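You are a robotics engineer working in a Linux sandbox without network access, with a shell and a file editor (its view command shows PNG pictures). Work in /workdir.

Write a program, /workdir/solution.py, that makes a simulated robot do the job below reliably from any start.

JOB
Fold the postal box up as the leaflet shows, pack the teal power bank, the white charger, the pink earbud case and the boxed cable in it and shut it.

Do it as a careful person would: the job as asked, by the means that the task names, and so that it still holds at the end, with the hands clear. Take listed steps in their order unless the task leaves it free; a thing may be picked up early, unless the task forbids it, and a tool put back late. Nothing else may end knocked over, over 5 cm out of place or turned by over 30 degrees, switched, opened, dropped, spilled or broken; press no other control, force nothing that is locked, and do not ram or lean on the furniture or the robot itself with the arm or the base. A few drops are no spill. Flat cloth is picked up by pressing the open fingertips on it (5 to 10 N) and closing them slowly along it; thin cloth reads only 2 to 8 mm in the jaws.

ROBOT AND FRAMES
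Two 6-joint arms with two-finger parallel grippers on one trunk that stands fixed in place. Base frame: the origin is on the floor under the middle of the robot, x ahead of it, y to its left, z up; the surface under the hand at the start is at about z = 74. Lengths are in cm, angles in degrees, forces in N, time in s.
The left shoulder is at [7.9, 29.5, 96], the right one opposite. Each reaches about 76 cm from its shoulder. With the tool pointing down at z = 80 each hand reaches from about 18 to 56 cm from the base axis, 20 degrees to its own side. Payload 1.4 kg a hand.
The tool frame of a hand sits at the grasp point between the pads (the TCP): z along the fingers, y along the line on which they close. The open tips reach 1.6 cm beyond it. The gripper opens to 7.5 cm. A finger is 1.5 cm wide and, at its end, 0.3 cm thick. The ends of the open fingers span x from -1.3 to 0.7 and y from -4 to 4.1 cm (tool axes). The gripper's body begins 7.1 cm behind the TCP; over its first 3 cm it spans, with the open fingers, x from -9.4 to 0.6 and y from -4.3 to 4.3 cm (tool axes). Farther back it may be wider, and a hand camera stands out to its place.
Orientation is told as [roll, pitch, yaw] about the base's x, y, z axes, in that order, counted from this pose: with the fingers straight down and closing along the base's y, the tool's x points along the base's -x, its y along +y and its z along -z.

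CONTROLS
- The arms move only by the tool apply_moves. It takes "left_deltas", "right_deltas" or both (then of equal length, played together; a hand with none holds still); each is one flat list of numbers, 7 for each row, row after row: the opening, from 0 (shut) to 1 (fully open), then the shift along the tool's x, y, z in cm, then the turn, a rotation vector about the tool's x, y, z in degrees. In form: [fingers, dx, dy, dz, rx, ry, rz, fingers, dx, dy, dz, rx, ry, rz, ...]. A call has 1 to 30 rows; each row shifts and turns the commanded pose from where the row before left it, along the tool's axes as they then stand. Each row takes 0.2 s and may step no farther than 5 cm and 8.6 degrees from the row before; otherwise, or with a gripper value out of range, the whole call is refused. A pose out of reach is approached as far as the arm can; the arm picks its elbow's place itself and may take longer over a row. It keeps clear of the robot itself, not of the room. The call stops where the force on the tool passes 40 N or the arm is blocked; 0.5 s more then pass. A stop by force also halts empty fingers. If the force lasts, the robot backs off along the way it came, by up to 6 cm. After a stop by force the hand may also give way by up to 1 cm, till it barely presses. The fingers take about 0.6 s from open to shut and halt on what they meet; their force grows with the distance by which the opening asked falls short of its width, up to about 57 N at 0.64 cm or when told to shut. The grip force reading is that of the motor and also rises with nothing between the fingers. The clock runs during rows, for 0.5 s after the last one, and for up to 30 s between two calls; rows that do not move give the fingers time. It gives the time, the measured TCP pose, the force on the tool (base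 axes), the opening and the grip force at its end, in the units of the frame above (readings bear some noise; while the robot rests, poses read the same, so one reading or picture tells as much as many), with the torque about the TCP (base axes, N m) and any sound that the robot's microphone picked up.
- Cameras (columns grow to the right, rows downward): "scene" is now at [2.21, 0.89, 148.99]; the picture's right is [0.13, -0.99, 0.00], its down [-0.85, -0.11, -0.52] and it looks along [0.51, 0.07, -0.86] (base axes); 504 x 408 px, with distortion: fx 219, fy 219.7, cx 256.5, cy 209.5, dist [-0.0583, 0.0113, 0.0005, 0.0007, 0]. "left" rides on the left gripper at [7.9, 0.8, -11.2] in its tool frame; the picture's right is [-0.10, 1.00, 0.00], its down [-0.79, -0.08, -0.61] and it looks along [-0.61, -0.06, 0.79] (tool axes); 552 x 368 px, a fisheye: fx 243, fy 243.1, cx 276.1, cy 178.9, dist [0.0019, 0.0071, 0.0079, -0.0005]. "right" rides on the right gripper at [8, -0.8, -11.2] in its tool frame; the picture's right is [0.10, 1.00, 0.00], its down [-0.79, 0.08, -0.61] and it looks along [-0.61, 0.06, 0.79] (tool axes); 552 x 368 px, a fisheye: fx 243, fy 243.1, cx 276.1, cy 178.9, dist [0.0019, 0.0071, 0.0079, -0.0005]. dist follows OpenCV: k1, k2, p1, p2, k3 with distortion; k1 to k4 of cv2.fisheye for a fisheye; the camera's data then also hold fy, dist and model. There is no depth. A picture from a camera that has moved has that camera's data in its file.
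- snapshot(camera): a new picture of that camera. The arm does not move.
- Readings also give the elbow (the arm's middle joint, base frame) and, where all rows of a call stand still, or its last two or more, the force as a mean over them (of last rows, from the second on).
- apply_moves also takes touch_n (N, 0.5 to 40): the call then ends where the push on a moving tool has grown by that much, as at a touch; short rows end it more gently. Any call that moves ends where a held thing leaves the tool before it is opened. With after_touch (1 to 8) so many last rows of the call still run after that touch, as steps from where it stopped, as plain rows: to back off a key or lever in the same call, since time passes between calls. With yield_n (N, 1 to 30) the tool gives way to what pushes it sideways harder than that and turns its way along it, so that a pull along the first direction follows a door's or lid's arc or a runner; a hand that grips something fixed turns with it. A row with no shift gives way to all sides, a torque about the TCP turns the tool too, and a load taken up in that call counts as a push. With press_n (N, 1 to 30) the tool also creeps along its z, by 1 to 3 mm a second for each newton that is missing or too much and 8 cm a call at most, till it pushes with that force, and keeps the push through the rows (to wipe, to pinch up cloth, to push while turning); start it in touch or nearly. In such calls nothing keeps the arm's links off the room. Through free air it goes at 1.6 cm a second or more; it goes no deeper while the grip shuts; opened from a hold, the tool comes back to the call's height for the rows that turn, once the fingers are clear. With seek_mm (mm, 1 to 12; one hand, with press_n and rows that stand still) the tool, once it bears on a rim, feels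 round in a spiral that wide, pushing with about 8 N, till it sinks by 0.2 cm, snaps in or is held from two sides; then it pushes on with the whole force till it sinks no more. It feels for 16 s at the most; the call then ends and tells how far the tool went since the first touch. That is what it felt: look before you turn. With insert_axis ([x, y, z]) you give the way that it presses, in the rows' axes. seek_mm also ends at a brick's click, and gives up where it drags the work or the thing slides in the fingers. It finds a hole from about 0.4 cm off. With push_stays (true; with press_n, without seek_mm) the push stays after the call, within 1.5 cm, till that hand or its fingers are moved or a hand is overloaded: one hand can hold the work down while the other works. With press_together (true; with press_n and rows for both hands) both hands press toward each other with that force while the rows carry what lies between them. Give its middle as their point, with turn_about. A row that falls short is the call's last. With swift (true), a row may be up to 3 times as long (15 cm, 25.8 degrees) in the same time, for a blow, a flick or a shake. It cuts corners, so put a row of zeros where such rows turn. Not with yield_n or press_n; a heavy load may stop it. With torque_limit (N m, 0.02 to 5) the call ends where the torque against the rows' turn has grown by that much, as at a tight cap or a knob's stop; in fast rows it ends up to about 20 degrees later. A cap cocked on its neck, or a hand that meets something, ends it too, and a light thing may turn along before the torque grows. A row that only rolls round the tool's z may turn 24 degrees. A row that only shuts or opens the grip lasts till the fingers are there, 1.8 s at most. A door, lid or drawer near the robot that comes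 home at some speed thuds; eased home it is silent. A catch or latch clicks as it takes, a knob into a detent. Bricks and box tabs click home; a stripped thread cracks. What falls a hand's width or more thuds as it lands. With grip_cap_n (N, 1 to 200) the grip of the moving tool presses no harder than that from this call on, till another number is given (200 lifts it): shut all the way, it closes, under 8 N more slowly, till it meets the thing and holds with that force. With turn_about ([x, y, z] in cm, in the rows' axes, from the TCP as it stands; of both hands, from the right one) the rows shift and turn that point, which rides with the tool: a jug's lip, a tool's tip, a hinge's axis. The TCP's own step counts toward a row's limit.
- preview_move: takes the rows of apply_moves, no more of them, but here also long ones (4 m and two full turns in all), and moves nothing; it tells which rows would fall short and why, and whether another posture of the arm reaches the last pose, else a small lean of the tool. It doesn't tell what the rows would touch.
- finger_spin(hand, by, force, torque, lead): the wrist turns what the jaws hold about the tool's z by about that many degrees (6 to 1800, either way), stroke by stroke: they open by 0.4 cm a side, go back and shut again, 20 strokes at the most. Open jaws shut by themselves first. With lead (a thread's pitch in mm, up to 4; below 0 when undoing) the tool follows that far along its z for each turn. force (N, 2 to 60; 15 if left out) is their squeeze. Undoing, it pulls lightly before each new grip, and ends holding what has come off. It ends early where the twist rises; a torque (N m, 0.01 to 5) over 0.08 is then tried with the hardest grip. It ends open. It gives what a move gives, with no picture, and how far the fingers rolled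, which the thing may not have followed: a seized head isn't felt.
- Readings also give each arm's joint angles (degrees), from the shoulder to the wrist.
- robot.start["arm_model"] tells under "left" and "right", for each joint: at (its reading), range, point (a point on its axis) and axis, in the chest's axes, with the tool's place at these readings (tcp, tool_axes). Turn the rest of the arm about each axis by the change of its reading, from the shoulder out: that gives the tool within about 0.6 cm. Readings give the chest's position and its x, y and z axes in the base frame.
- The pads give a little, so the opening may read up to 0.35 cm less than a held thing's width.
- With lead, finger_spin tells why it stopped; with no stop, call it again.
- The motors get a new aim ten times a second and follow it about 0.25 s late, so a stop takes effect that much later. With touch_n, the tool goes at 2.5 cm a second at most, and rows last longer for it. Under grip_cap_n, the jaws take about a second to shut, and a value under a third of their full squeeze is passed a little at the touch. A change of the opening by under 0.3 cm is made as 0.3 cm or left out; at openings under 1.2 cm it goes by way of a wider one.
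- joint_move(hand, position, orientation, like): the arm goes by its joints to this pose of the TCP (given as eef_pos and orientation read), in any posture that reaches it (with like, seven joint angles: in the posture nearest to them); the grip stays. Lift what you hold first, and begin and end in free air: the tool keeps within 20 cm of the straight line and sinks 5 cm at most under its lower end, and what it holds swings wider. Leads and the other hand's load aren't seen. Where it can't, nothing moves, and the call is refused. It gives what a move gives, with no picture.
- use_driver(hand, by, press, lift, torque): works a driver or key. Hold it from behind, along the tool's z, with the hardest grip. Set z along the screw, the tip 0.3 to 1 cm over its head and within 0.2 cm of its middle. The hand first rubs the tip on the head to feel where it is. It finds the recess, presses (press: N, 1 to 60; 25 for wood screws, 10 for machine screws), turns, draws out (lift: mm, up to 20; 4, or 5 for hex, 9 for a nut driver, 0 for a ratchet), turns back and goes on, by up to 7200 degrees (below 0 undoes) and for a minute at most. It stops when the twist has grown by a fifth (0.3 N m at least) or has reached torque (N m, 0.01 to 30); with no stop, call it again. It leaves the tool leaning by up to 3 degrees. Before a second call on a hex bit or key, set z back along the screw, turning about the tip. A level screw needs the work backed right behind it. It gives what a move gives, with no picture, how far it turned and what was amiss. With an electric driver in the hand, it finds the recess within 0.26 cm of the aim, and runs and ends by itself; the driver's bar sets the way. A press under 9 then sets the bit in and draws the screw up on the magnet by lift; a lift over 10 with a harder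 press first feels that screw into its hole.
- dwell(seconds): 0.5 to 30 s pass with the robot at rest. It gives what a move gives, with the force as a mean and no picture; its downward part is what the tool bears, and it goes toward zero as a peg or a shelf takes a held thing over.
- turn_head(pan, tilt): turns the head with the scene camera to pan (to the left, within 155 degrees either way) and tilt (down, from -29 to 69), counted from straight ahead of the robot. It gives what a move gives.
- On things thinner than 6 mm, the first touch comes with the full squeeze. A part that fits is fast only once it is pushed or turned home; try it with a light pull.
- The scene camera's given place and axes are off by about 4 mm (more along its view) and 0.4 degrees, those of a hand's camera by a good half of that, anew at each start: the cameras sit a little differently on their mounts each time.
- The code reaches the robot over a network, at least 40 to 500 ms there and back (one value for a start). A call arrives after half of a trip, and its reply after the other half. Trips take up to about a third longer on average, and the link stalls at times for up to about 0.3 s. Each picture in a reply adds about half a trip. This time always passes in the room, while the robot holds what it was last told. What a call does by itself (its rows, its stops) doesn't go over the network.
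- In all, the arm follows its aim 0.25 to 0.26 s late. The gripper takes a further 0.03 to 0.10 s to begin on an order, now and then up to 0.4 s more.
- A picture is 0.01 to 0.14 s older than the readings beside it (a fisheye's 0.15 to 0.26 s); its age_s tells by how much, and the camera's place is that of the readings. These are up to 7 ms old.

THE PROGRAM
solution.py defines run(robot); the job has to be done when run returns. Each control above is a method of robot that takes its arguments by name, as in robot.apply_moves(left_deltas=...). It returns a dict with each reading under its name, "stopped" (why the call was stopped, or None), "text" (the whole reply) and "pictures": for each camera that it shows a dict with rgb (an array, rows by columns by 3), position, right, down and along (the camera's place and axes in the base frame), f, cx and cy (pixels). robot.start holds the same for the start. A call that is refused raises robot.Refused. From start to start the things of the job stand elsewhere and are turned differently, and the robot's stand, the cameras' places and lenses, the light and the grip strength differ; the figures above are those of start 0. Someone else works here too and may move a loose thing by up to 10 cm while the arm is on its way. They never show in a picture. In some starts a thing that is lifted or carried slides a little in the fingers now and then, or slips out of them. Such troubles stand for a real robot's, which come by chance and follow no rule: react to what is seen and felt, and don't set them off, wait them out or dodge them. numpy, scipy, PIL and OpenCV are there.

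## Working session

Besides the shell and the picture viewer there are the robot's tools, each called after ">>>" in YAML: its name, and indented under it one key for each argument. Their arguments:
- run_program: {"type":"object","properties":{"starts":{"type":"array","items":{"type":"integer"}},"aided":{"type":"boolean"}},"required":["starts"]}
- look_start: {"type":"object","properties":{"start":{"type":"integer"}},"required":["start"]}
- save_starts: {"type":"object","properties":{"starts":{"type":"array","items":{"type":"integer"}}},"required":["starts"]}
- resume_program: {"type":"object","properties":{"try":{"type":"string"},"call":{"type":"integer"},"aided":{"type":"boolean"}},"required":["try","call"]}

Start 0 reads:
clock: 0.0
left_eef_pos: [33.36, 21.42, 95.25]
left_orientation: [0.2, -0.4, -0.3]
left_ft_force: [0.9, 0.1, -0.2]
left_ft_torque: [-0.03, -0.01, 0.0]
left_gripper_width: 7.51
left_grip_force: 0.0
left_joint angles: [15.3, 12.4, 0.0, 97.0, 70.3, 90.3, 15.0]
left_elbow: [13.41, 28.0, 121.8]
right_eef_pos: [32.29, -7.93, 95.32]
right_orientation: [0.1, 0.4, 0.3]
right_ft_force: [0.2, -0.7, 0.0]
right_ft_torque: [-0.01, 0.01, 0.01]
right_gripper_width: 7.51
right_grip_force: 0.1
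right_joint angles: [35.6, 23.9, 0.0, 81.6, 74.7, 89.7, 35.3]
right_elbow: [16.3, -22.59, 120.12]
chest position: [-0.0, -0.02, 96.0]
chest axes: [[1.0, 0.0, 0.0], [0.0, 1.0, 0.0], [0.0, 0.0, 1.0]]
head pan, tilt: [7.5, 58.8]
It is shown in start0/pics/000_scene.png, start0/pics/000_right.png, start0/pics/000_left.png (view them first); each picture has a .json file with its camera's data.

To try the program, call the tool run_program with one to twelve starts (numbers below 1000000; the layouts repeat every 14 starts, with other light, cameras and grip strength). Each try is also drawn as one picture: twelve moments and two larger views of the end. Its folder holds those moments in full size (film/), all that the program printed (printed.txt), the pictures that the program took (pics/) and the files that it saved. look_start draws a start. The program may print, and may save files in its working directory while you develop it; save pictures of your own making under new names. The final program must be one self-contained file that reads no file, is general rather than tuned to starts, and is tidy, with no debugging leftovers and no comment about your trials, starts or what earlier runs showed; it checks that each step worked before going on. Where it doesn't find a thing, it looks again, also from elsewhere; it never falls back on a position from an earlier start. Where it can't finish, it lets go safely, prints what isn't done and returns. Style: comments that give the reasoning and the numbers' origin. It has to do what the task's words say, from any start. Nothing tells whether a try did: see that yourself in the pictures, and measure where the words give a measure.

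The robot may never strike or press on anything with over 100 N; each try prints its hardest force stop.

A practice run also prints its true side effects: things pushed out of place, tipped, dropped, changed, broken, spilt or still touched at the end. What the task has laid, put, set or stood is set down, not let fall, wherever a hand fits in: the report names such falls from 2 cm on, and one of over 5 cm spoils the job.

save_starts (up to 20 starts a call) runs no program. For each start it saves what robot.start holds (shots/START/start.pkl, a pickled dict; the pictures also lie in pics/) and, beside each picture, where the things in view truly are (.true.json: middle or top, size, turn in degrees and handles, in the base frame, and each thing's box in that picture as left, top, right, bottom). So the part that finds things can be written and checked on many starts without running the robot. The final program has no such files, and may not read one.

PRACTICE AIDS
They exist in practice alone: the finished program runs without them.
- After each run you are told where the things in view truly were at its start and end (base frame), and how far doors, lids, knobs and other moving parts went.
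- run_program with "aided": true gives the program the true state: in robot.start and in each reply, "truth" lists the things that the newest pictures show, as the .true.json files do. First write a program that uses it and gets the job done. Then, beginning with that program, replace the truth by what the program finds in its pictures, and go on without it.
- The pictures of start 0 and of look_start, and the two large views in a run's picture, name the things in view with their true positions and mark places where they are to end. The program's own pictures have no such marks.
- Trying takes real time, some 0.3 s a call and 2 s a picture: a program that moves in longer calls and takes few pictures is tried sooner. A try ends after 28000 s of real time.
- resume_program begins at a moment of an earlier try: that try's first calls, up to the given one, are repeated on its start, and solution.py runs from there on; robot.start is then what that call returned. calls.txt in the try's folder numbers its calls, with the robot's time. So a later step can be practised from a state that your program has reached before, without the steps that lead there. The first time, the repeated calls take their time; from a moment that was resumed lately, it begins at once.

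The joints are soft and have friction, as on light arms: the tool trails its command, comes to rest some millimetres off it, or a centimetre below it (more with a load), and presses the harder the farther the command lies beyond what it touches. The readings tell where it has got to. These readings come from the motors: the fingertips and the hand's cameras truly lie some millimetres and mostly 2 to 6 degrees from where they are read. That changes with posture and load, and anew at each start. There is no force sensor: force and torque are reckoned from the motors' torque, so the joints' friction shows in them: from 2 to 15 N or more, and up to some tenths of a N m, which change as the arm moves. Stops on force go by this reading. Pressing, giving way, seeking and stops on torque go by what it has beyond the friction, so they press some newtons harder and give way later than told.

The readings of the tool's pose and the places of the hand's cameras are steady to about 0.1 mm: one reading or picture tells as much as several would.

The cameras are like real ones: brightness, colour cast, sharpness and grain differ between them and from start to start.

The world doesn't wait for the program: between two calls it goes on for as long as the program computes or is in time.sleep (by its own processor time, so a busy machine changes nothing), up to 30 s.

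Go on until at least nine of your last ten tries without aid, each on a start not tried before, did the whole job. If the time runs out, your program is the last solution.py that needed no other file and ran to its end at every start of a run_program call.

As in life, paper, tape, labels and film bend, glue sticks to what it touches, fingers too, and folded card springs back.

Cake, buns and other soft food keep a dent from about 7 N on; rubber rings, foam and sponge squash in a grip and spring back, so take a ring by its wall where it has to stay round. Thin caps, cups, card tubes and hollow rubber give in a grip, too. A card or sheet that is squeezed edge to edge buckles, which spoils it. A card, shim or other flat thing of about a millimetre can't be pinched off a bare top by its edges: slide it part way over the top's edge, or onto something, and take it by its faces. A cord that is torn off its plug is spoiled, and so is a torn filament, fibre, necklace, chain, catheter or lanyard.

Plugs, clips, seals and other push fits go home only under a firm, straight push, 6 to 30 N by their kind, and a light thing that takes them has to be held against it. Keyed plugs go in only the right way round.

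```bash
cd /workdir; ls -laR . | head -50; cat start0/pics/*.json; nproc; free -g; python3 -V; python3 -c "import cv2, scipy, numpy; print(cv2.__version__, scipy.__version__, numpy.__version__)"; pip list 2>/dev/null
```

```text
.:
total 16
drwxr-xr-x  4 agent agent 4096 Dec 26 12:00 .
drwxr-xr-x 22 root  root  4096 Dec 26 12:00 ..
drwxr-xr-x  2 agent agent 4096 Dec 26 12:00 pics
drwxr-xr-x  3 agent agent 4096 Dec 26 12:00 start0

./pics:
total 8
drwxr-xr-x 2 agent agent 4096 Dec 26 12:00 .
drwxr-xr-x 4 agent agent 4096 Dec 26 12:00 ..

./start0:
total 12
drwxr-xr-x 3 agent agent 4096 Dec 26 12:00 .
drwxr-xr-x 4 agent agent 4096 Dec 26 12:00 ..
drwxr-xr-x 2 agent agent 4096 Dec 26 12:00 pics

./start0/pics:
total 988
drwxr-xr-x 2 agent agent   4096 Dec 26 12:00 .
drwxr-xr-x 3 agent agent   4096 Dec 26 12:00 ..
-rw-r--r-- 1 agent agent    272 Jan  1  1970 000_left.json
-rw-r--r-- 1 agent agent 331894 Jan  1  1970 000_left.png
-rw-r--r-- 1 agent agent    270 Jan  1  1970 000_right.json
-rw-r--r-- 1 agent agent 323198 Jan  1  1970 000_right.png
-rw-r--r-- 1 agent agent    271 Jan  1  1970 000_scene.json
-rw-r--r-- 1 agent agent 328350 Jan  1  1970 000_scene.png
{"position": [25.39, 22.24, 106.42], "right": [0.1032, 0.9947, 0.0049], "down": [0.783, -0.0843, 0.6162], "along": [0.6134, -0.0598, -0.7876], "f": 243.0, "cx": 276.1, "cy": 178.9, "fy": 243.1, "dist": [0.0019, 0.0071, 0.0079, -0.0005], "model": "fisheye", "age_s": 0.186}{"position": [24.35, -8.65, 106.61], "right": [-0.1025, 0.9947, 0.0036], "down": [0.791, 0.0793, 0.6067], "along": [0.6032, 0.065, -0.7949], "f": 243.0, "cx": 276.1, "cy": 178.9, "fy": 243.1, "dist": [0.0019, 0.0071, 0.0079, -0.0005], "model": "fisheye", "age_s": 0.223}{"position": [2.21, 0.89, 148.99], "right": [0.1298, -0.9915, 0.0], "down": [-0.8481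, -0.111, -0.5181], "along": [0.5137, 0.0673, -0.8553], "f": 219.0, "cx": 256.5, "cy": 209.5, "fy": 219.7, "dist": [-0.0583, 0.0113, 0.0005, 0.0007, 0], "model": "radial", "age_s": 0.039}2
               total        used        free      shared  buff/cache   available
Mem:               3           0           3           0           0           3
Swap:              0           0           0
Python 3.13.15
4.12.0 1.16.1 2.3.5
```

View /workdir/start0/pics/000_scene.png

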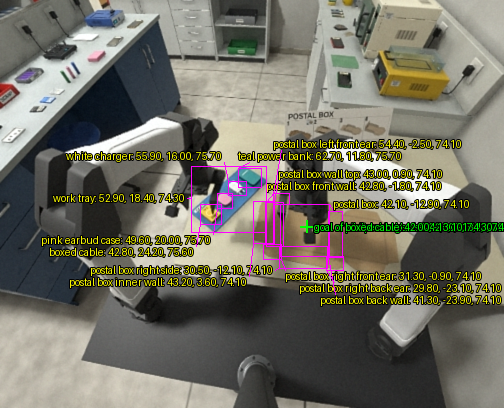

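View /workdir/start0/pics/000_right.png

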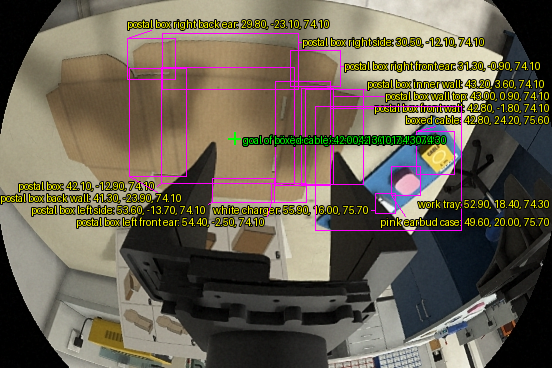

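View /workdir/start0/pics/000_left.png

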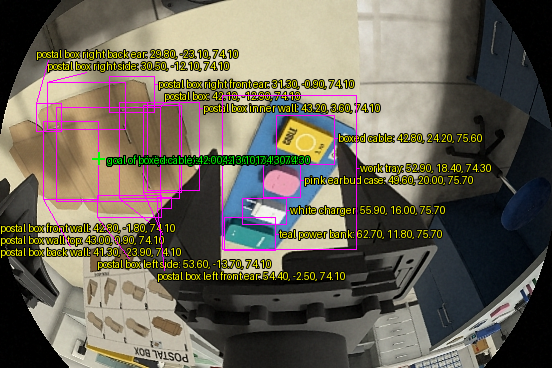

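>>> save_starts:
  starts: [0,1,2,3,4,5,6,7,8,9,10,11,12,13]

```text
shots/0: start.pkl, pics/000_scene.true.json, pics/000_right.true.json, pics/000_left.true.json
shots/1: start.pkl, pics/000_scene.true.json, pics/000_right.true.json, pics/000_left.true.json
shots/2: start.pkl, pics/000_scene.true.json, pics/000_right.true.json, pics/000_left.true.json
shots/3: start.pkl, pics/000_scene.true.json, pics/000_right.true.json, pics/000_left.true.json
shots/4: start.pkl, pics/000_scene.true.json, pics/000_right.true.json, pics/000_left.true.json
shots/5: start.pkl, pics/000_scene.true.json, pics/000_right.true.json, pics/000_left.true.json
shots/6: start.pkl, pics/000_scene.true.json, pics/000_right.true.json, pics/000_left.true.json
shots/7: start.pkl, pics/000_scene.true.json, pics/000_right.true.json, pics/000_left.true.json
shots/8: start.pkl, pics/000_scene.true.json, pics/000_right.true.json, pics/000_left.true.json
shots/9: start.pkl, pics/000_scene.true.json, pics/000_right.true.json, pics/000_left.true.json
shots/10: start.pkl, pics/000_scene.true.json, pics/000_right.true.json, pics/000_left.true.json
shots/11: start.pkl, pics/000_scene.true.json, pics/000_right.true.json, pics/000_left.true.json
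shots/12: start.pkl, pics/000_scene.true.json, pics/000_right.true.json, pics/000_left.true.json
shots/13: start.pkl, pics/000_scene.true.json, pics/000_right.true.json, pics/000_left.true.json
```

```bash
cd /workdir; cat shots/0/pics/000_scene.true.json; echo; python3 -c "
import pickle
d=pickle.load(open('shots/0/start.pkl','rb'))
for k,v in d.items():
    if k=='pictures':
        for c,p in v.items():
            print(c,{a:(b if a!='rgb' else b.shape) for a,b in p.items()})
    else: print(k,':',v)
"
```

```text
{"time_s": 0.0, "things": [{"name": "postal box", "centre": [42.1, -12.9, 74.1], "size": [18.3, 17.3, 0.3], "yaw": 176.0, "tilt": 0, "foot_top_z": [74.0, 74.3], "box": [280, 204, 329, 256]}, {"name": "teal power bank", "centre": [62.7, 11.8, 75.7], "size": [5.6, 9.2, 2.0], "yaw": 148.0, "tilt": 0, "foot_top_z": [74.7, 76.7], "box": [238, 168, 261, 187]}, {"name": "postal box inside", "top": [42.0, -13.1, 74.3], "size": [15.6, 13.6], "yaw": 176.0}, {"name": "white charger", "centre": [55.9, 16.0, 75.7], "size": [3.6, 7.4, 2.0], "yaw": 148.0, "tilt": 0, "foot_top_z": [74.7, 76.7], "box": [228, 181, 246, 195]}, {"name": "pink earbud case", "centre": [49.6, 20.0, 75.7], "size": [4.4, 5.6, 2.1], "yaw": 148.0, "tilt": 0, "foot_top_z": [74.7, 76.8], "box": [217, 193, 232, 208]}, {"name": "boxed cable", "centre": [42.8, 24.2, 75.6], "size": [4.8, 7.0, 1.8], "yaw": 148.0, "tilt": 0, "foot_top_z": [74.7, 76.5], "box": [200, 204, 221, 224]}, {"name": "postal box right side", "centre": [30.5, -12.1, 74.1], "moves": "turns", "axis": [0.07, 1.0, 0.0], "pivot": [32.9, -12.2, 74.1], "now": 0.0, "shut_open": [90.0, 0.0], "box": [279, 246, 327, 268]}, {"name": "postal box right front ear", "centre": [31.3, -0.9, 74.1], "handles": [[31.9, 1.4, 74.1]], "moves": "turns", "axis":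 [1.0, -0.07, 0.0], "pivot": [31.1, -3.8, 74.1], "now": -0.0, "shut_open": [90.0, 0.0], "box": [263, 244, 281, 259]}, {"name": "postal box front wall", "centre": [42.8, -1.8, 74.1], "moves": "turns", "axis": [1.0, -0.07, 0.0], "pivot": [42.7, -4.3, 74.1], "now": -0.0, "shut_open": [90.0, 0.0], "box": [266, 202, 283, 246]}, {"name": "postal box wall top", "centre": [43.0, 0.9, 74.1], "moves": "turns", "axis": [1.0, -0.07, 0.0], "pivot": [43.0, 0.5, 74.1], "now": -0.0, "shut_open": [90.0, 0.0], "box": [265, 202, 274, 243]}, {"name": "postal box inner wall", "centre": [43.2, 3.6, 74.1], "handles": [[43.3, 5.1, 74.1]], "moves": "turns", "axis": [1.0, -0.07, 0.0], "pivot": [43.1, 1.2, 74.1], "now": 0.0, "shut_open": [90.0, 0.0], "box": [253, 201, 273, 243]}, {"name": "postal box right back ear", "centre": [29.8, -23.1, 74.1], "handles": [[30.0, -25.1, 74.1]], "moves": "turns", "axis": [-1.0, 0.07, 0.0], "pivot": [29.9, -20.4, 74.1], "now": 0.0, "shut_open": [90.0, 0.0], "box": [326, 256, 343, 270]}, {"name": "postal box back wall", "centre": [41.3, -23.9, 74.1], "moves": "turns", "axis": [-1.0, 0.07, 0.0], "pivot": [41.4, -21.5, 74.1], "now": -0.0, "shut_open": [90.0, 0.0], "box": [328, 211, 342, 257]}, {"name": "work tray", "centre": [52.9, 18.4, 74.3], "size": [32.0, 14.0, 0.7], "yaw": 148.0, "tilt": 0, "foot_top_z": [74.0, 74.7], "box": [191, 166, 266, 232]}, {"name": "postal box left side", "centre": [53.6, -13.7, 74.1], "moves": "turns", "axis": [-0.07, -1.0, 0.0], "pivot": [51.2, -13.6, 74.1], "now": 0.0, "shut_open": [90.0, 0.0]}, {"name": "postal box left front ear", "centre": [54.4, -2.5, 74.1], "handles": [[53.6, -0.2, 74.1]], "moves": "turns", "axis": [1.0, -0.07, 0.0], "pivot": [54.2, -5.4, 74.1], "now": -0.0, "shut_open": [90.0, 0.0], "box": [273, 193, 289, 204]}]}
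stopped : None
text : clock: 0.0
left_eef_pos: [33.36, 21.42, 95.25]
left_orientation: [0.2, -0.4, -0.3]
left_ft_force: [0.9, 0.1, -0.2]
left_ft_torque: [-0.03, -0.01, 0.0]
left_gripper_width: 7.51
left_grip_force: 0.0
left_joint angles: [15.3, 12.4, 0.0, 97.0, 70.3, 90.3, 15.0]
left_elbow: [13.41, 28.0, 121.8]
right_eef_pos: [32.29, -7.93, 95.32]
right_orientation: [0.1, 0.4, 0.3]
right_ft_force: [0.2, -0.7, 0.0]
right_ft_torque: [-0.01, 0.01, 0.01]
right_gripper_width: 7.51
right_grip_force: 0.1
right_joint angles: [35.6, 23.9, 0.0, 81.6, 74.7, 89.7, 35.3]
right_elbow: [16.3, -22.59, 120.12]
chest position: [-0.0, -0.02, 96.0]
chest axes: [[1.0, 0.0, 0.0], [0.0, 1.0, 0.0], [0.0, 0.0, 1.0]]
head pan, tilt: [7.5, 58.8]
clock : 0.0
left_eef_pos : [33.36, 21.42, 95.25]
left_orientation : [0.2, -0.4, -0.3]
left_ft_force : [0.9, 0.1, -0.2]
left_ft_torque : [-0.03, -0.01, 0.0]
left_gripper_width : 7.51
left_grip_force : 0.0
left_joint angles : [15.3, 12.4, 0.0, 97.0, 70.3, 90.3, 15.0]
left_elbow : [13.41, 28.0, 121.8]
right_eef_pos : [32.29, -7.93, 95.32]
right_orientation : [0.1, 0.4, 0.3]
right_ft_force : [0.2, -0.7, 0.0]
right_ft_torque : [-0.01, 0.01, 0.01]
right_gripper_width : 7.51
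right_grip_force : 0.1
right_joint angles : [35.6, 23.9, 0.0, 81.6, 74.7, 89.7, 35.3]
right_elbow : [16.3, -22.59, 120.12]
chest position : [-0.0, -0.02, 96.0]
chest axes : [[1.0, 0.0, 0.0], [0.0, 1.0, 0.0], [0.0, 0.0, 1.0]]
head pan, tilt : [7.5, 58.8]
scene {'position': array([  2.21,   0.89, 148.99]), 'right': array([ 0.1298, -0.9915,  0.    ]), 'down': array([-0.8481, -0.111 , -0.5181]), 'along': array([ 0.5137,  0.0673, -0.8553]), 'f': 219.0, 'cx': 256.5, 'cy': 209.5, 'fy': 219.7, 'dist': array([-0.0583,  0.0113,  0.0005,  0.0007,  0.    ]), 'model': 'radial', 'age_s': 0.039, 'rgb': (408, 504, 3)}
right {'position': array([ 24.35,  -8.65, 106.61]), 'right': array([-0.1025,  0.9947,  0.0036]), 'down': array([0.791 , 0.0793, 0.6067]), 'along': array([ 0.6032,  0.065 , -0.7949]), 'f': 243.0, 'cx': 276.1, 'cy': 178.9, 'fy': 243.1, 'dist': array([ 0.0019,  0.0071,  0.0079, -0.0005]), 'model': 'fisheye', 'age_s': 0.223, 'rgb': (368, 552, 3)}
left {'position': array([ 25.39,  22.24, 106.42]), 'right': array([0.1032, 0.9947, 0.0049]), 'down': array([ 0.783 , -0.0843,  0.6162]), 'along': array([ 0.6134, -0.0598, -0.7876]), 'f': 243.0, 'cx': 276.1, 'cy': 178.9, 'fy': 243.1, 'dist': array([ 0.0019,  0.0071,  0.0079, -0.0005]), 'model': 'fisheye', 'age_s': 0.186, 'rgb': (368, 552, 3)}
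arm_model : {'left': {'at': [15.3, 12.39, 0.0, 97.0, 70.32, 90.27, 15.03], 'range': [[-148.0, 173.0], [-88.0, 118.0], [0.0, 0.0], [2.0, 175.0], [-88.0, 88.0], [2.0, 178.0], [-118.0, 118.0]], 'point': [[6.0, 30.0, -4.09], [7.93, 29.47, 0.0], [7.93, 29.47, 0.0], [13.39, 27.98, 25.79], [37.6, 21.35, 23.31], [41.45, 20.3, 15.93], [37.66, 21.35, 12.38]], 'axis': [[0.0, 0.0, -1.0], [0.2639, 0.9646, 0.0], [0.0, 0.0, 0.0], [0.2639, 0.9646, 0.0], [0.2639, 0.9646, 0.0], [0.9645, -0.2639, 0.0051], [-0.0062, -0.0032, 1.0]], 'slides': [False, False, False, False, False, False, False], 'tcp': [33.35, 21.42, -0.74], 'tool_axes': [[-1.0, 0.0048, -0.0062], [0.0047, 1.0, 0.0033], [0.0062, 0.0032, -1.0]]}, 'right': {'at': [35.61, 23.93, 0.0, 81.61, 74.7, 89.67, 35.29], 'range': [[-148.0, 173.0], [-88.0, 118.0], [0.0, 0.0], [2.0, 175.0], [-88.0, 88.0], [2.0, 178.0], [-118.0, 118.0]], 'point': [[6.0, -30.0, -4.09], [7.62, -28.83, 0.0], [7.62, -28.83, 0.0], [16.33, -22.6, 24.13], [36.83, -7.92, 23.35], [40.01, -5.64, 15.93], [36.78, -7.93, 12.42]], 'axis': [[0.0, 0.0, 1.0], [-0.5823, 0.813, 0.0], [0.0, 0.0, 0.0], [-0.5823, 0.813, 0.0], [-0.5823, 0.813, 0.0], [-0.813, -0.5823, 0.0042], [-0.0067, 0.0023, -1.0]], 'slides': [False, False, False, False, False, False, False], 'tcp': [32.29, -7.93, -0.65], 'tool_axes': [[-1.0, -0.0055, 0.0067], [-0.0055, 1.0, 0.0023], [-0.0067, 0.0023, -1.0]]}}
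```

```bash
cd /workdir; mkdir -p tmp; python3 -c "
import cv2, numpy as np
for c in ['scene','right','left']:
    im=cv2.imread(f'shots/0/pics/000_{c}.png')
    cv2.imwrite(f'tmp/s0_{c}.png',cv2.resize(im,None,fx=3,fy=3,interpolation=cv2.INTER_CUBIC))
"
```

```text
(no output)
```

View /workdir/tmp/s0_scene.png

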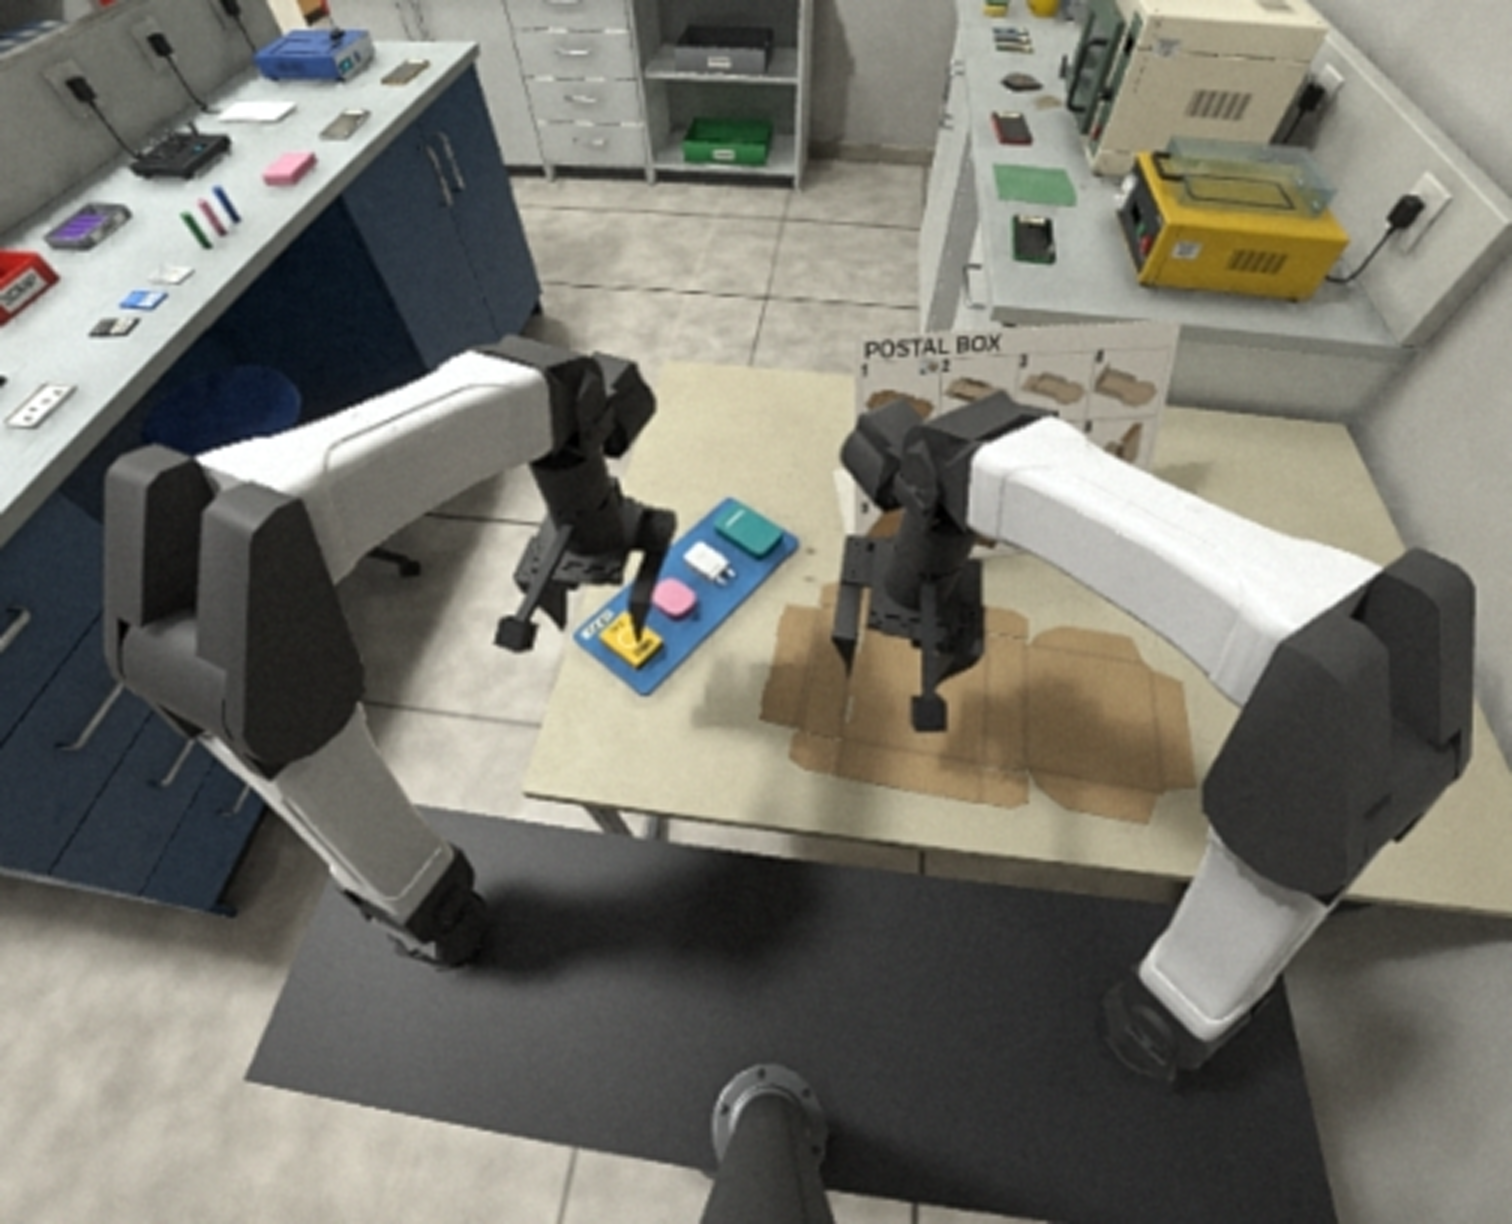

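View /workdir/tmp/s0_right.png

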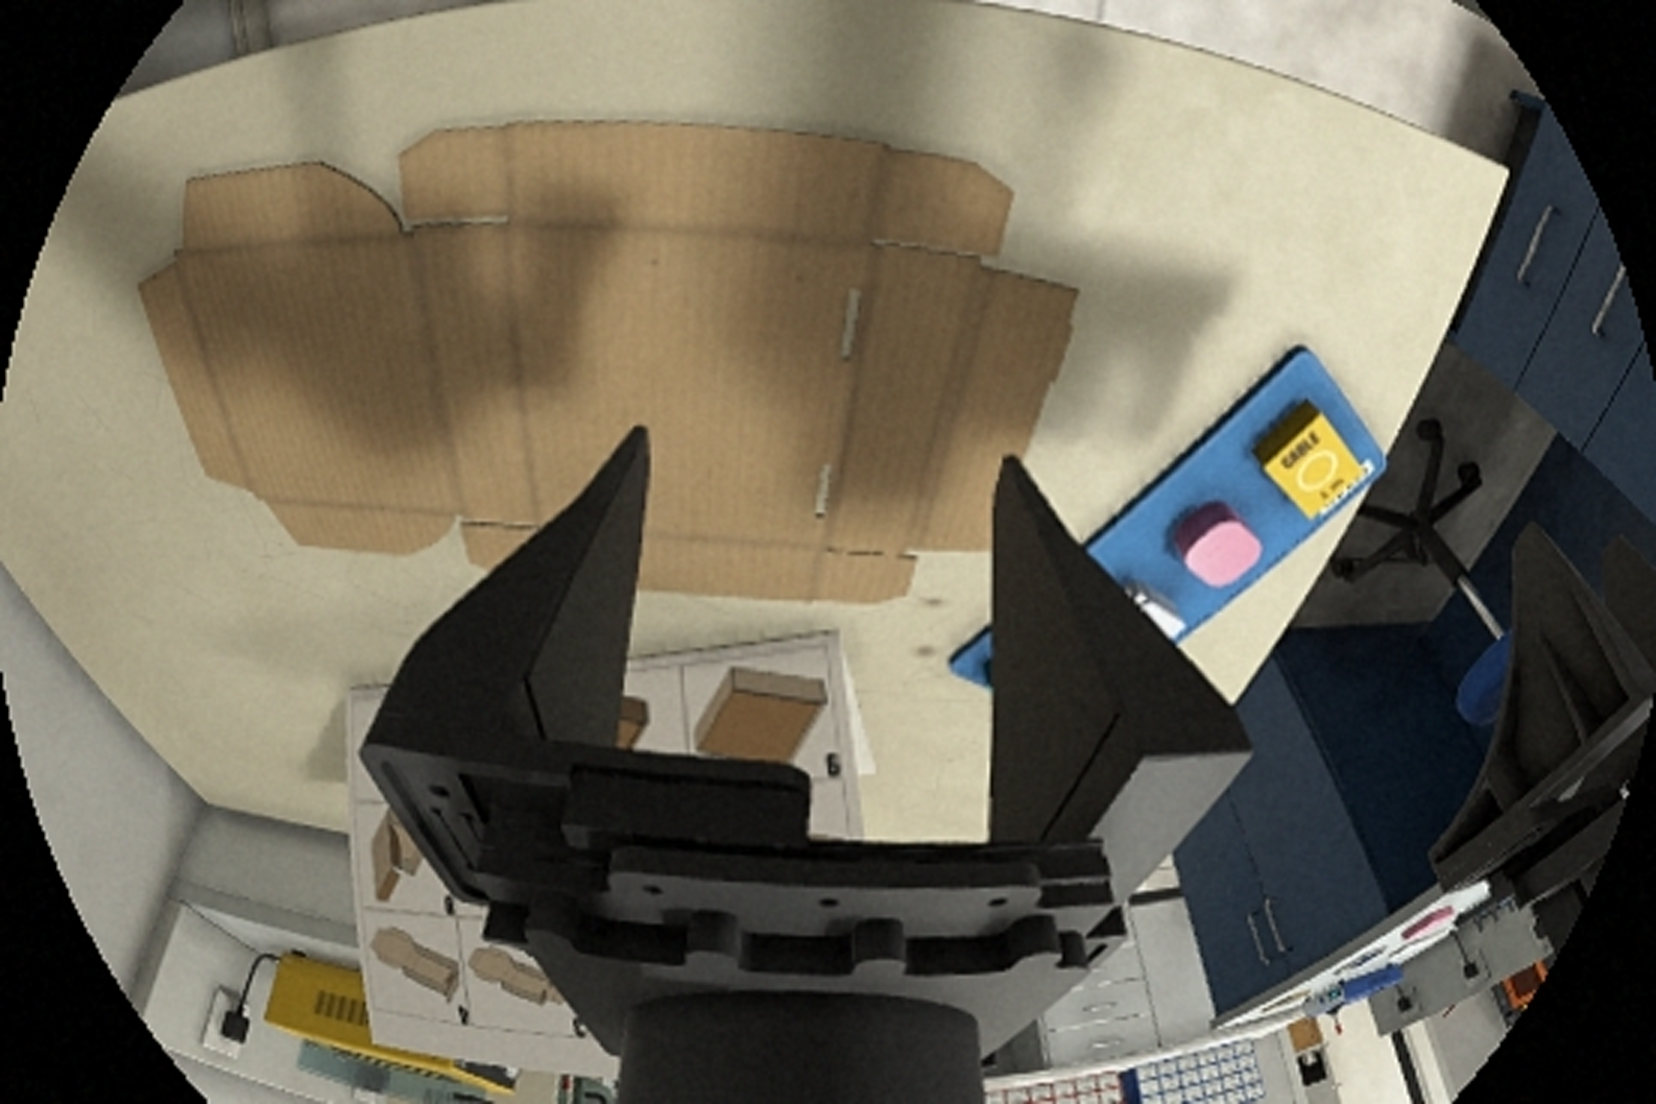

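View /workdir/tmp/s0_left.png

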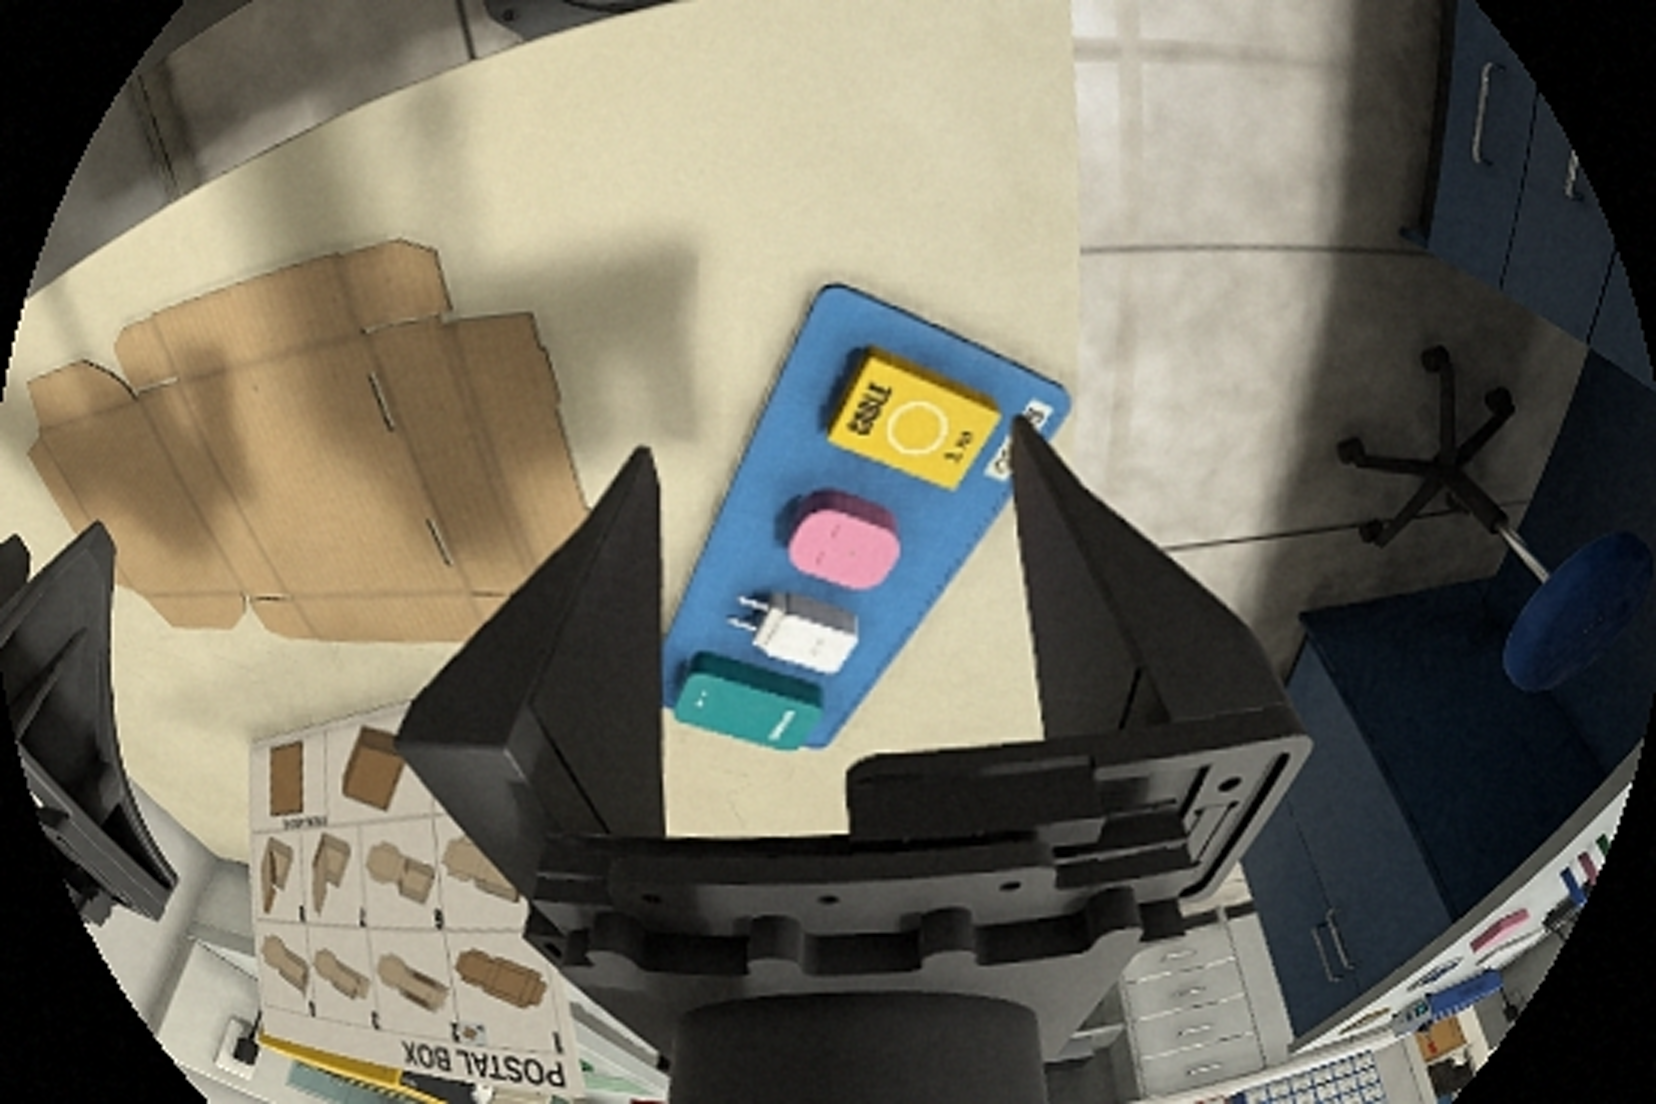

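```bash
cd /workdir; python3 -c "
import cv2, numpy as np, json, pickle
ims=[cv2.imread(f'shots/{i}/pics/000_scene.png') for i in range(14)]
ims+= [np.zeros_like(ims[0])]*2
for k in range(2):
    rows=[np.hstack(ims[k*8+r*4:k*8+r*4+4]) for r in range(2)]
    cv2.imwrite(f'tmp/all{k}.png',np.vstack(rows))
for i in range(14):
    seen={}
    for c in ['scene','left','right']:
        for t in json.load(open(f'shots/{i}/pics/000_{c}.true.json'))['things']:
            seen[t['name']]=t
    d=pickle.load(open(f'shots/{i}/start.pkl','rb'))
    print(i, d['left_eef_pos'], d['right_eef_pos'], d['chest position'], d['head pan, tilt'])
    for n in ['postal box','work tray','teal power bank','white charger','pink earbud case','boxed cable']:
        t=seen.get(n)
        if t: print('   ',n,t['centre'],t['size'],t['yaw'])
    print('   ',[n for n in seen if not n.startswith('postal box') and n not in ['work tray','teal power bank','white charger','pink earbud case','boxed cable']])
"
```

```text
0 [33.36, 21.42, 95.25] [32.29, -7.93, 95.32] [-0.0, -0.02, 96.0] [7.5, 58.8]
    postal box [42.1, -12.9, 74.1] [18.3, 17.3, 0.3] 176.0
    work tray [52.9, 18.4, 74.3] [32.0, 14.0, 0.7] 148.0
    teal power bank [62.7, 11.8, 75.7] [5.6, 9.2, 2.0] 148.0
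    white charger [55.9, 16.0, 75.7] [3.6, 7.4, 2.0] 148.0
    pink earbud case [49.6, 20.0, 75.7] [4.4, 5.6, 2.1] 148.0
    boxed cable [42.8, 24.2, 75.6] [4.8, 7.0, 1.8] 148.0
    []
1 [20.27, 51.57, 99.8] [27.43, -1.26, 95.28] [0.0, 0.01, 96.01] [15.9, 62.8]
    postal box [35.1, -6.6, 74.1] [18.3, 17.3, 0.3] -164.0
    teal power bank [55.1, 28.7, 75.7] [5.6, 9.2, 2.0] -170.0
    white charger [47.3, 27.3, 75.7] [3.6, 7.4, 2.0] -170.0
    pink earbud case [40.0, 26.1, 75.7] [4.4, 5.6, 2.1] -170.0
    boxed cable [32.1, 24.8, 75.6] [4.8, 7.0, 1.8] -170.0
    []
2 [22.85, 49.34, 101.16] [27.0, -4.84, 98.81] [0.01, 0.01, 96.01] [8.3, 61.6]
    postal box [35.9, -11.2, 74.1] [18.3, 17.3, 0.3] -159.0
    teal power bank [39.8, 27.6, 75.7] [5.6, 9.2, 2.0] -26.0
    white charger [47.0, 24.1, 75.7] [3.6, 7.4, 2.0] -26.0
    pink earbud case [53.6, 20.8, 75.7] [4.4, 5.6, 2.1] -26.0
    boxed cable [60.8, 17.3, 75.6] [4.8, 7.0, 1.8] -26.0
    []
3 [34.56, 31.44, 95.27] [26.92, -4.3, 95.31] [-0.0, 0.01, 96.01] [3.0, 55.2]
    postal box [48.0, -6.6, 74.1] [18.3, 17.3, 0.3] -178.0
    work tray [61.2, 25.6, 74.3] [32.0, 14.0, 0.7] 24.0
    teal power bank [50.2, 21.2, 75.7] [5.6, 9.2, 2.0] 24.0
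    white charger [57.5, 24.5, 75.7] [3.6, 7.4, 2.0] 24.0
    pink earbud case [64.3, 27.4, 75.7] [4.4, 5.6, 2.1] 24.0
    boxed cable [71.6, 30.6, 75.6] [4.8, 7.0, 1.8] 24.0
    []
4 [34.76, 25.54, 95.27] [32.38, -8.54, 95.3] [-0.02, -0.01, 96.02] [0.1, 57.9]
    postal box [44.1, -13.5, 74.1] [18.3, 17.3, 0.3] 174.0
    work tray [49.5, 18.2, 74.3] [32.0, 14.0, 0.7] 169.0
    teal power bank [61.0, 15.6, 75.7] [5.6, 9.2, 2.0] 169.0
    white charger [53.1, 17.0, 75.7] [3.6, 7.4, 2.0] 169.0
    pink earbud case [45.9, 18.5, 75.7] [4.4, 5.6, 2.1] 169.0
    boxed cable [38.0, 20.1, 75.6] [4.8, 7.0, 1.8] 169.0
    []
5 [30.11, 14.65, 99.17] [32.18, -9.41, 95.31] [0.01, -0.01, 96.01] [0.4, 57.9]
    postal box [49.1, -19.5, 74.1] [18.3, 17.3, 0.3] 158.0
    work tray [47.7, 14.9, 74.3] [32.0, 14.0, 0.7] 148.0
    teal power bank [57.5, 8.3, 75.7] [5.6, 9.2, 2.0] 148.0
    white charger [50.6, 12.5, 75.7] [3.6, 7.4, 2.0] 148.0
    pink earbud case [44.4, 16.5, 75.7] [4.4, 5.6, 2.1] 148.0
    boxed cable [37.6, 20.8, 75.6] [4.8, 7.0, 1.8] 148.0
    []
6 [31.69, 53.45, 95.2] [31.22, -11.93, 95.34] [-0.01, -0.0, 96.01] [-19.0, 68.4]
    postal box [45.8, -15.0, 74.1] [18.3, 17.3, 0.3] -178.0
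    teal power bank [52.9, 14.8, 75.7] [5.6, 9.2, 2.0] 5.0
    white charger [60.8, 15.6, 75.7] [3.6, 7.4, 2.0] 5.0
    pink earbud case [68.2, 16.1, 75.7] [4.4, 5.6, 2.1] 5.0
    boxed cable [76.2, 16.8, 75.6] [4.8, 7.0, 1.8] 5.0
    []
7 [24.04, 48.33, 98.52] [25.97, -8.28, 99.89] [-0.01, -0.0, 95.99] [6.7, 60.3]
    postal box [44.7, -15.3, 74.1] [18.3, 17.3, 0.3] 162.0
    teal power bank [32.6, 18.9, 75.7] [5.6, 9.2, 2.0] 9.0
    white charger [40.5, 20.3, 75.7] [3.6, 7.4, 2.0] 9.0
    pink earbud case [47.8, 21.4, 75.7] [4.4, 5.6, 2.1] 9.0
    boxed cable [55.7, 22.7, 75.6] [4.8, 7.0, 1.8] 9.0
    []
8 [26.88, 45.47, 98.64] [34.52, -19.24, 95.39] [-0.0, 0.0, 95.98] [-14.6, 62.7]
    postal box [37.4, -21.5, 74.1] [18.3, 17.3, 0.3] 167.0
    teal power bank [68.8, 14.3, 75.7] [5.6, 9.2, 2.0] -170.0
    white charger [60.9, 12.8, 75.7] [3.6, 7.4, 2.0] -170.0
    pink earbud case [53.6, 11.7, 75.7] [4.4, 5.6, 2.1] -170.0
    boxed cable [45.7, 10.3, 75.6] [4.8, 7.0, 1.8] -170.0
    []
9 [34.35, 19.49, 95.27] [26.91, -5.16, 95.26] [-0.01, 0.0, 96.01] [11.0, 49.0]
    postal box [44.7, -12.9, 74.1] [18.3, 17.3, 0.3] 174.0
    work tray [49.8, 19.9, 74.3] [32.0, 14.0, 0.7] 163.0
    teal power bank [60.9, 16.0, 75.7] [5.6, 9.2, 2.0] 163.0
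    white charger [53.3, 18.3, 75.7] [3.6, 7.4, 2.0] 163.0
    pink earbud case [46.2, 20.6, 75.7] [4.4, 5.6, 2.1] 163.0
    boxed cable [38.6, 23.0, 75.6] [4.8, 7.0, 1.8] 163.0
    []
10 [36.48, 22.74, 95.28] [32.4, -8.11, 95.31] [-0.01, -0.02, 95.99] [16.9, 57.8]
    postal box [50.4, -7.2, 74.1] [18.3, 17.3, 0.3] -177.0
    work tray [48.4, 27.2, 74.3] [32.0, 14.0, 0.7] -29.0
    teal power bank [38.3, 33.2, 75.7] [5.6, 9.2, 2.0] -29.0
    white charger [45.3, 29.4, 75.7] [3.6, 7.4, 2.0] -29.0
    pink earbud case [51.8, 25.8, 75.7] [4.4, 5.6, 2.1] -29.0
    boxed cable [58.8, 22.0, 75.6] [4.8, 7.0, 1.8] -29.0
    []
11 [30.28, 14.3, 101.18] [35.71, -16.8, 95.3] [-0.01, -0.0, 96.0] [-14.8, 52.6]
    postal box [52.5, -20.7, 74.1] [18.3, 17.3, 0.3] 173.0
    teal power bank [68.8, 9.2, 75.7] [5.6, 9.2, 2.0] 178.0
    white charger [60.8, 9.4, 75.7] [3.6, 7.4, 2.0] 178.0
    pink earbud case [53.5, 9.8, 75.7] [4.4, 5.6, 2.1] 178.0
    boxed cable [45.5, 10.1, 75.6] [4.8, 7.0, 1.8] 178.0
    []
12 [35.06, 18.43, 95.37] [34.97, -18.1, 95.43] [-0.02, -0.0, 96.0] [5.4, 57.2]
    postal box [47.2, -18.1, 74.1] [18.3, 17.3, 0.3] -168.0
    work tray [53.5, 13.9, 74.3] [32.0, 14.0, 0.7] 160.0
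    teal power bank [64.5, 9.5, 75.7] [5.6, 9.2, 2.0] 160.0
    white charger [57.0, 12.1, 75.7] [3.6, 7.4, 2.0] 160.0
    pink earbud case [50.0, 14.7, 75.7] [4.4, 5.6, 2.1] 160.0
    boxed cable [42.5, 17.4, 75.6] [4.8, 7.0, 1.8] 160.0
    []
13 [32.53, 28.78, 101.32] [27.19, -2.23, 95.32] [-0.0, 0.0, 96.0] [11.3, 60.9]
    postal box [36.2, -5.5, 74.1] [18.3, 17.3, 0.3] -178.0
    work tray [48.6, 24.1, 74.3] [32.0, 14.0, 0.7] 155.0
    teal power bank [59.1, 18.7, 75.7] [5.6, 9.2, 2.0] 155.0
    white charger [51.8, 22.0, 75.7] [3.6, 7.4, 2.0] 155.0
    pink earbud case [45.1, 25.3, 75.7] [4.4, 5.6, 2.1] 155.0
    boxed cable [37.9, 28.7, 75.6] [4.8, 7.0, 1.8] 155.0
    []
```

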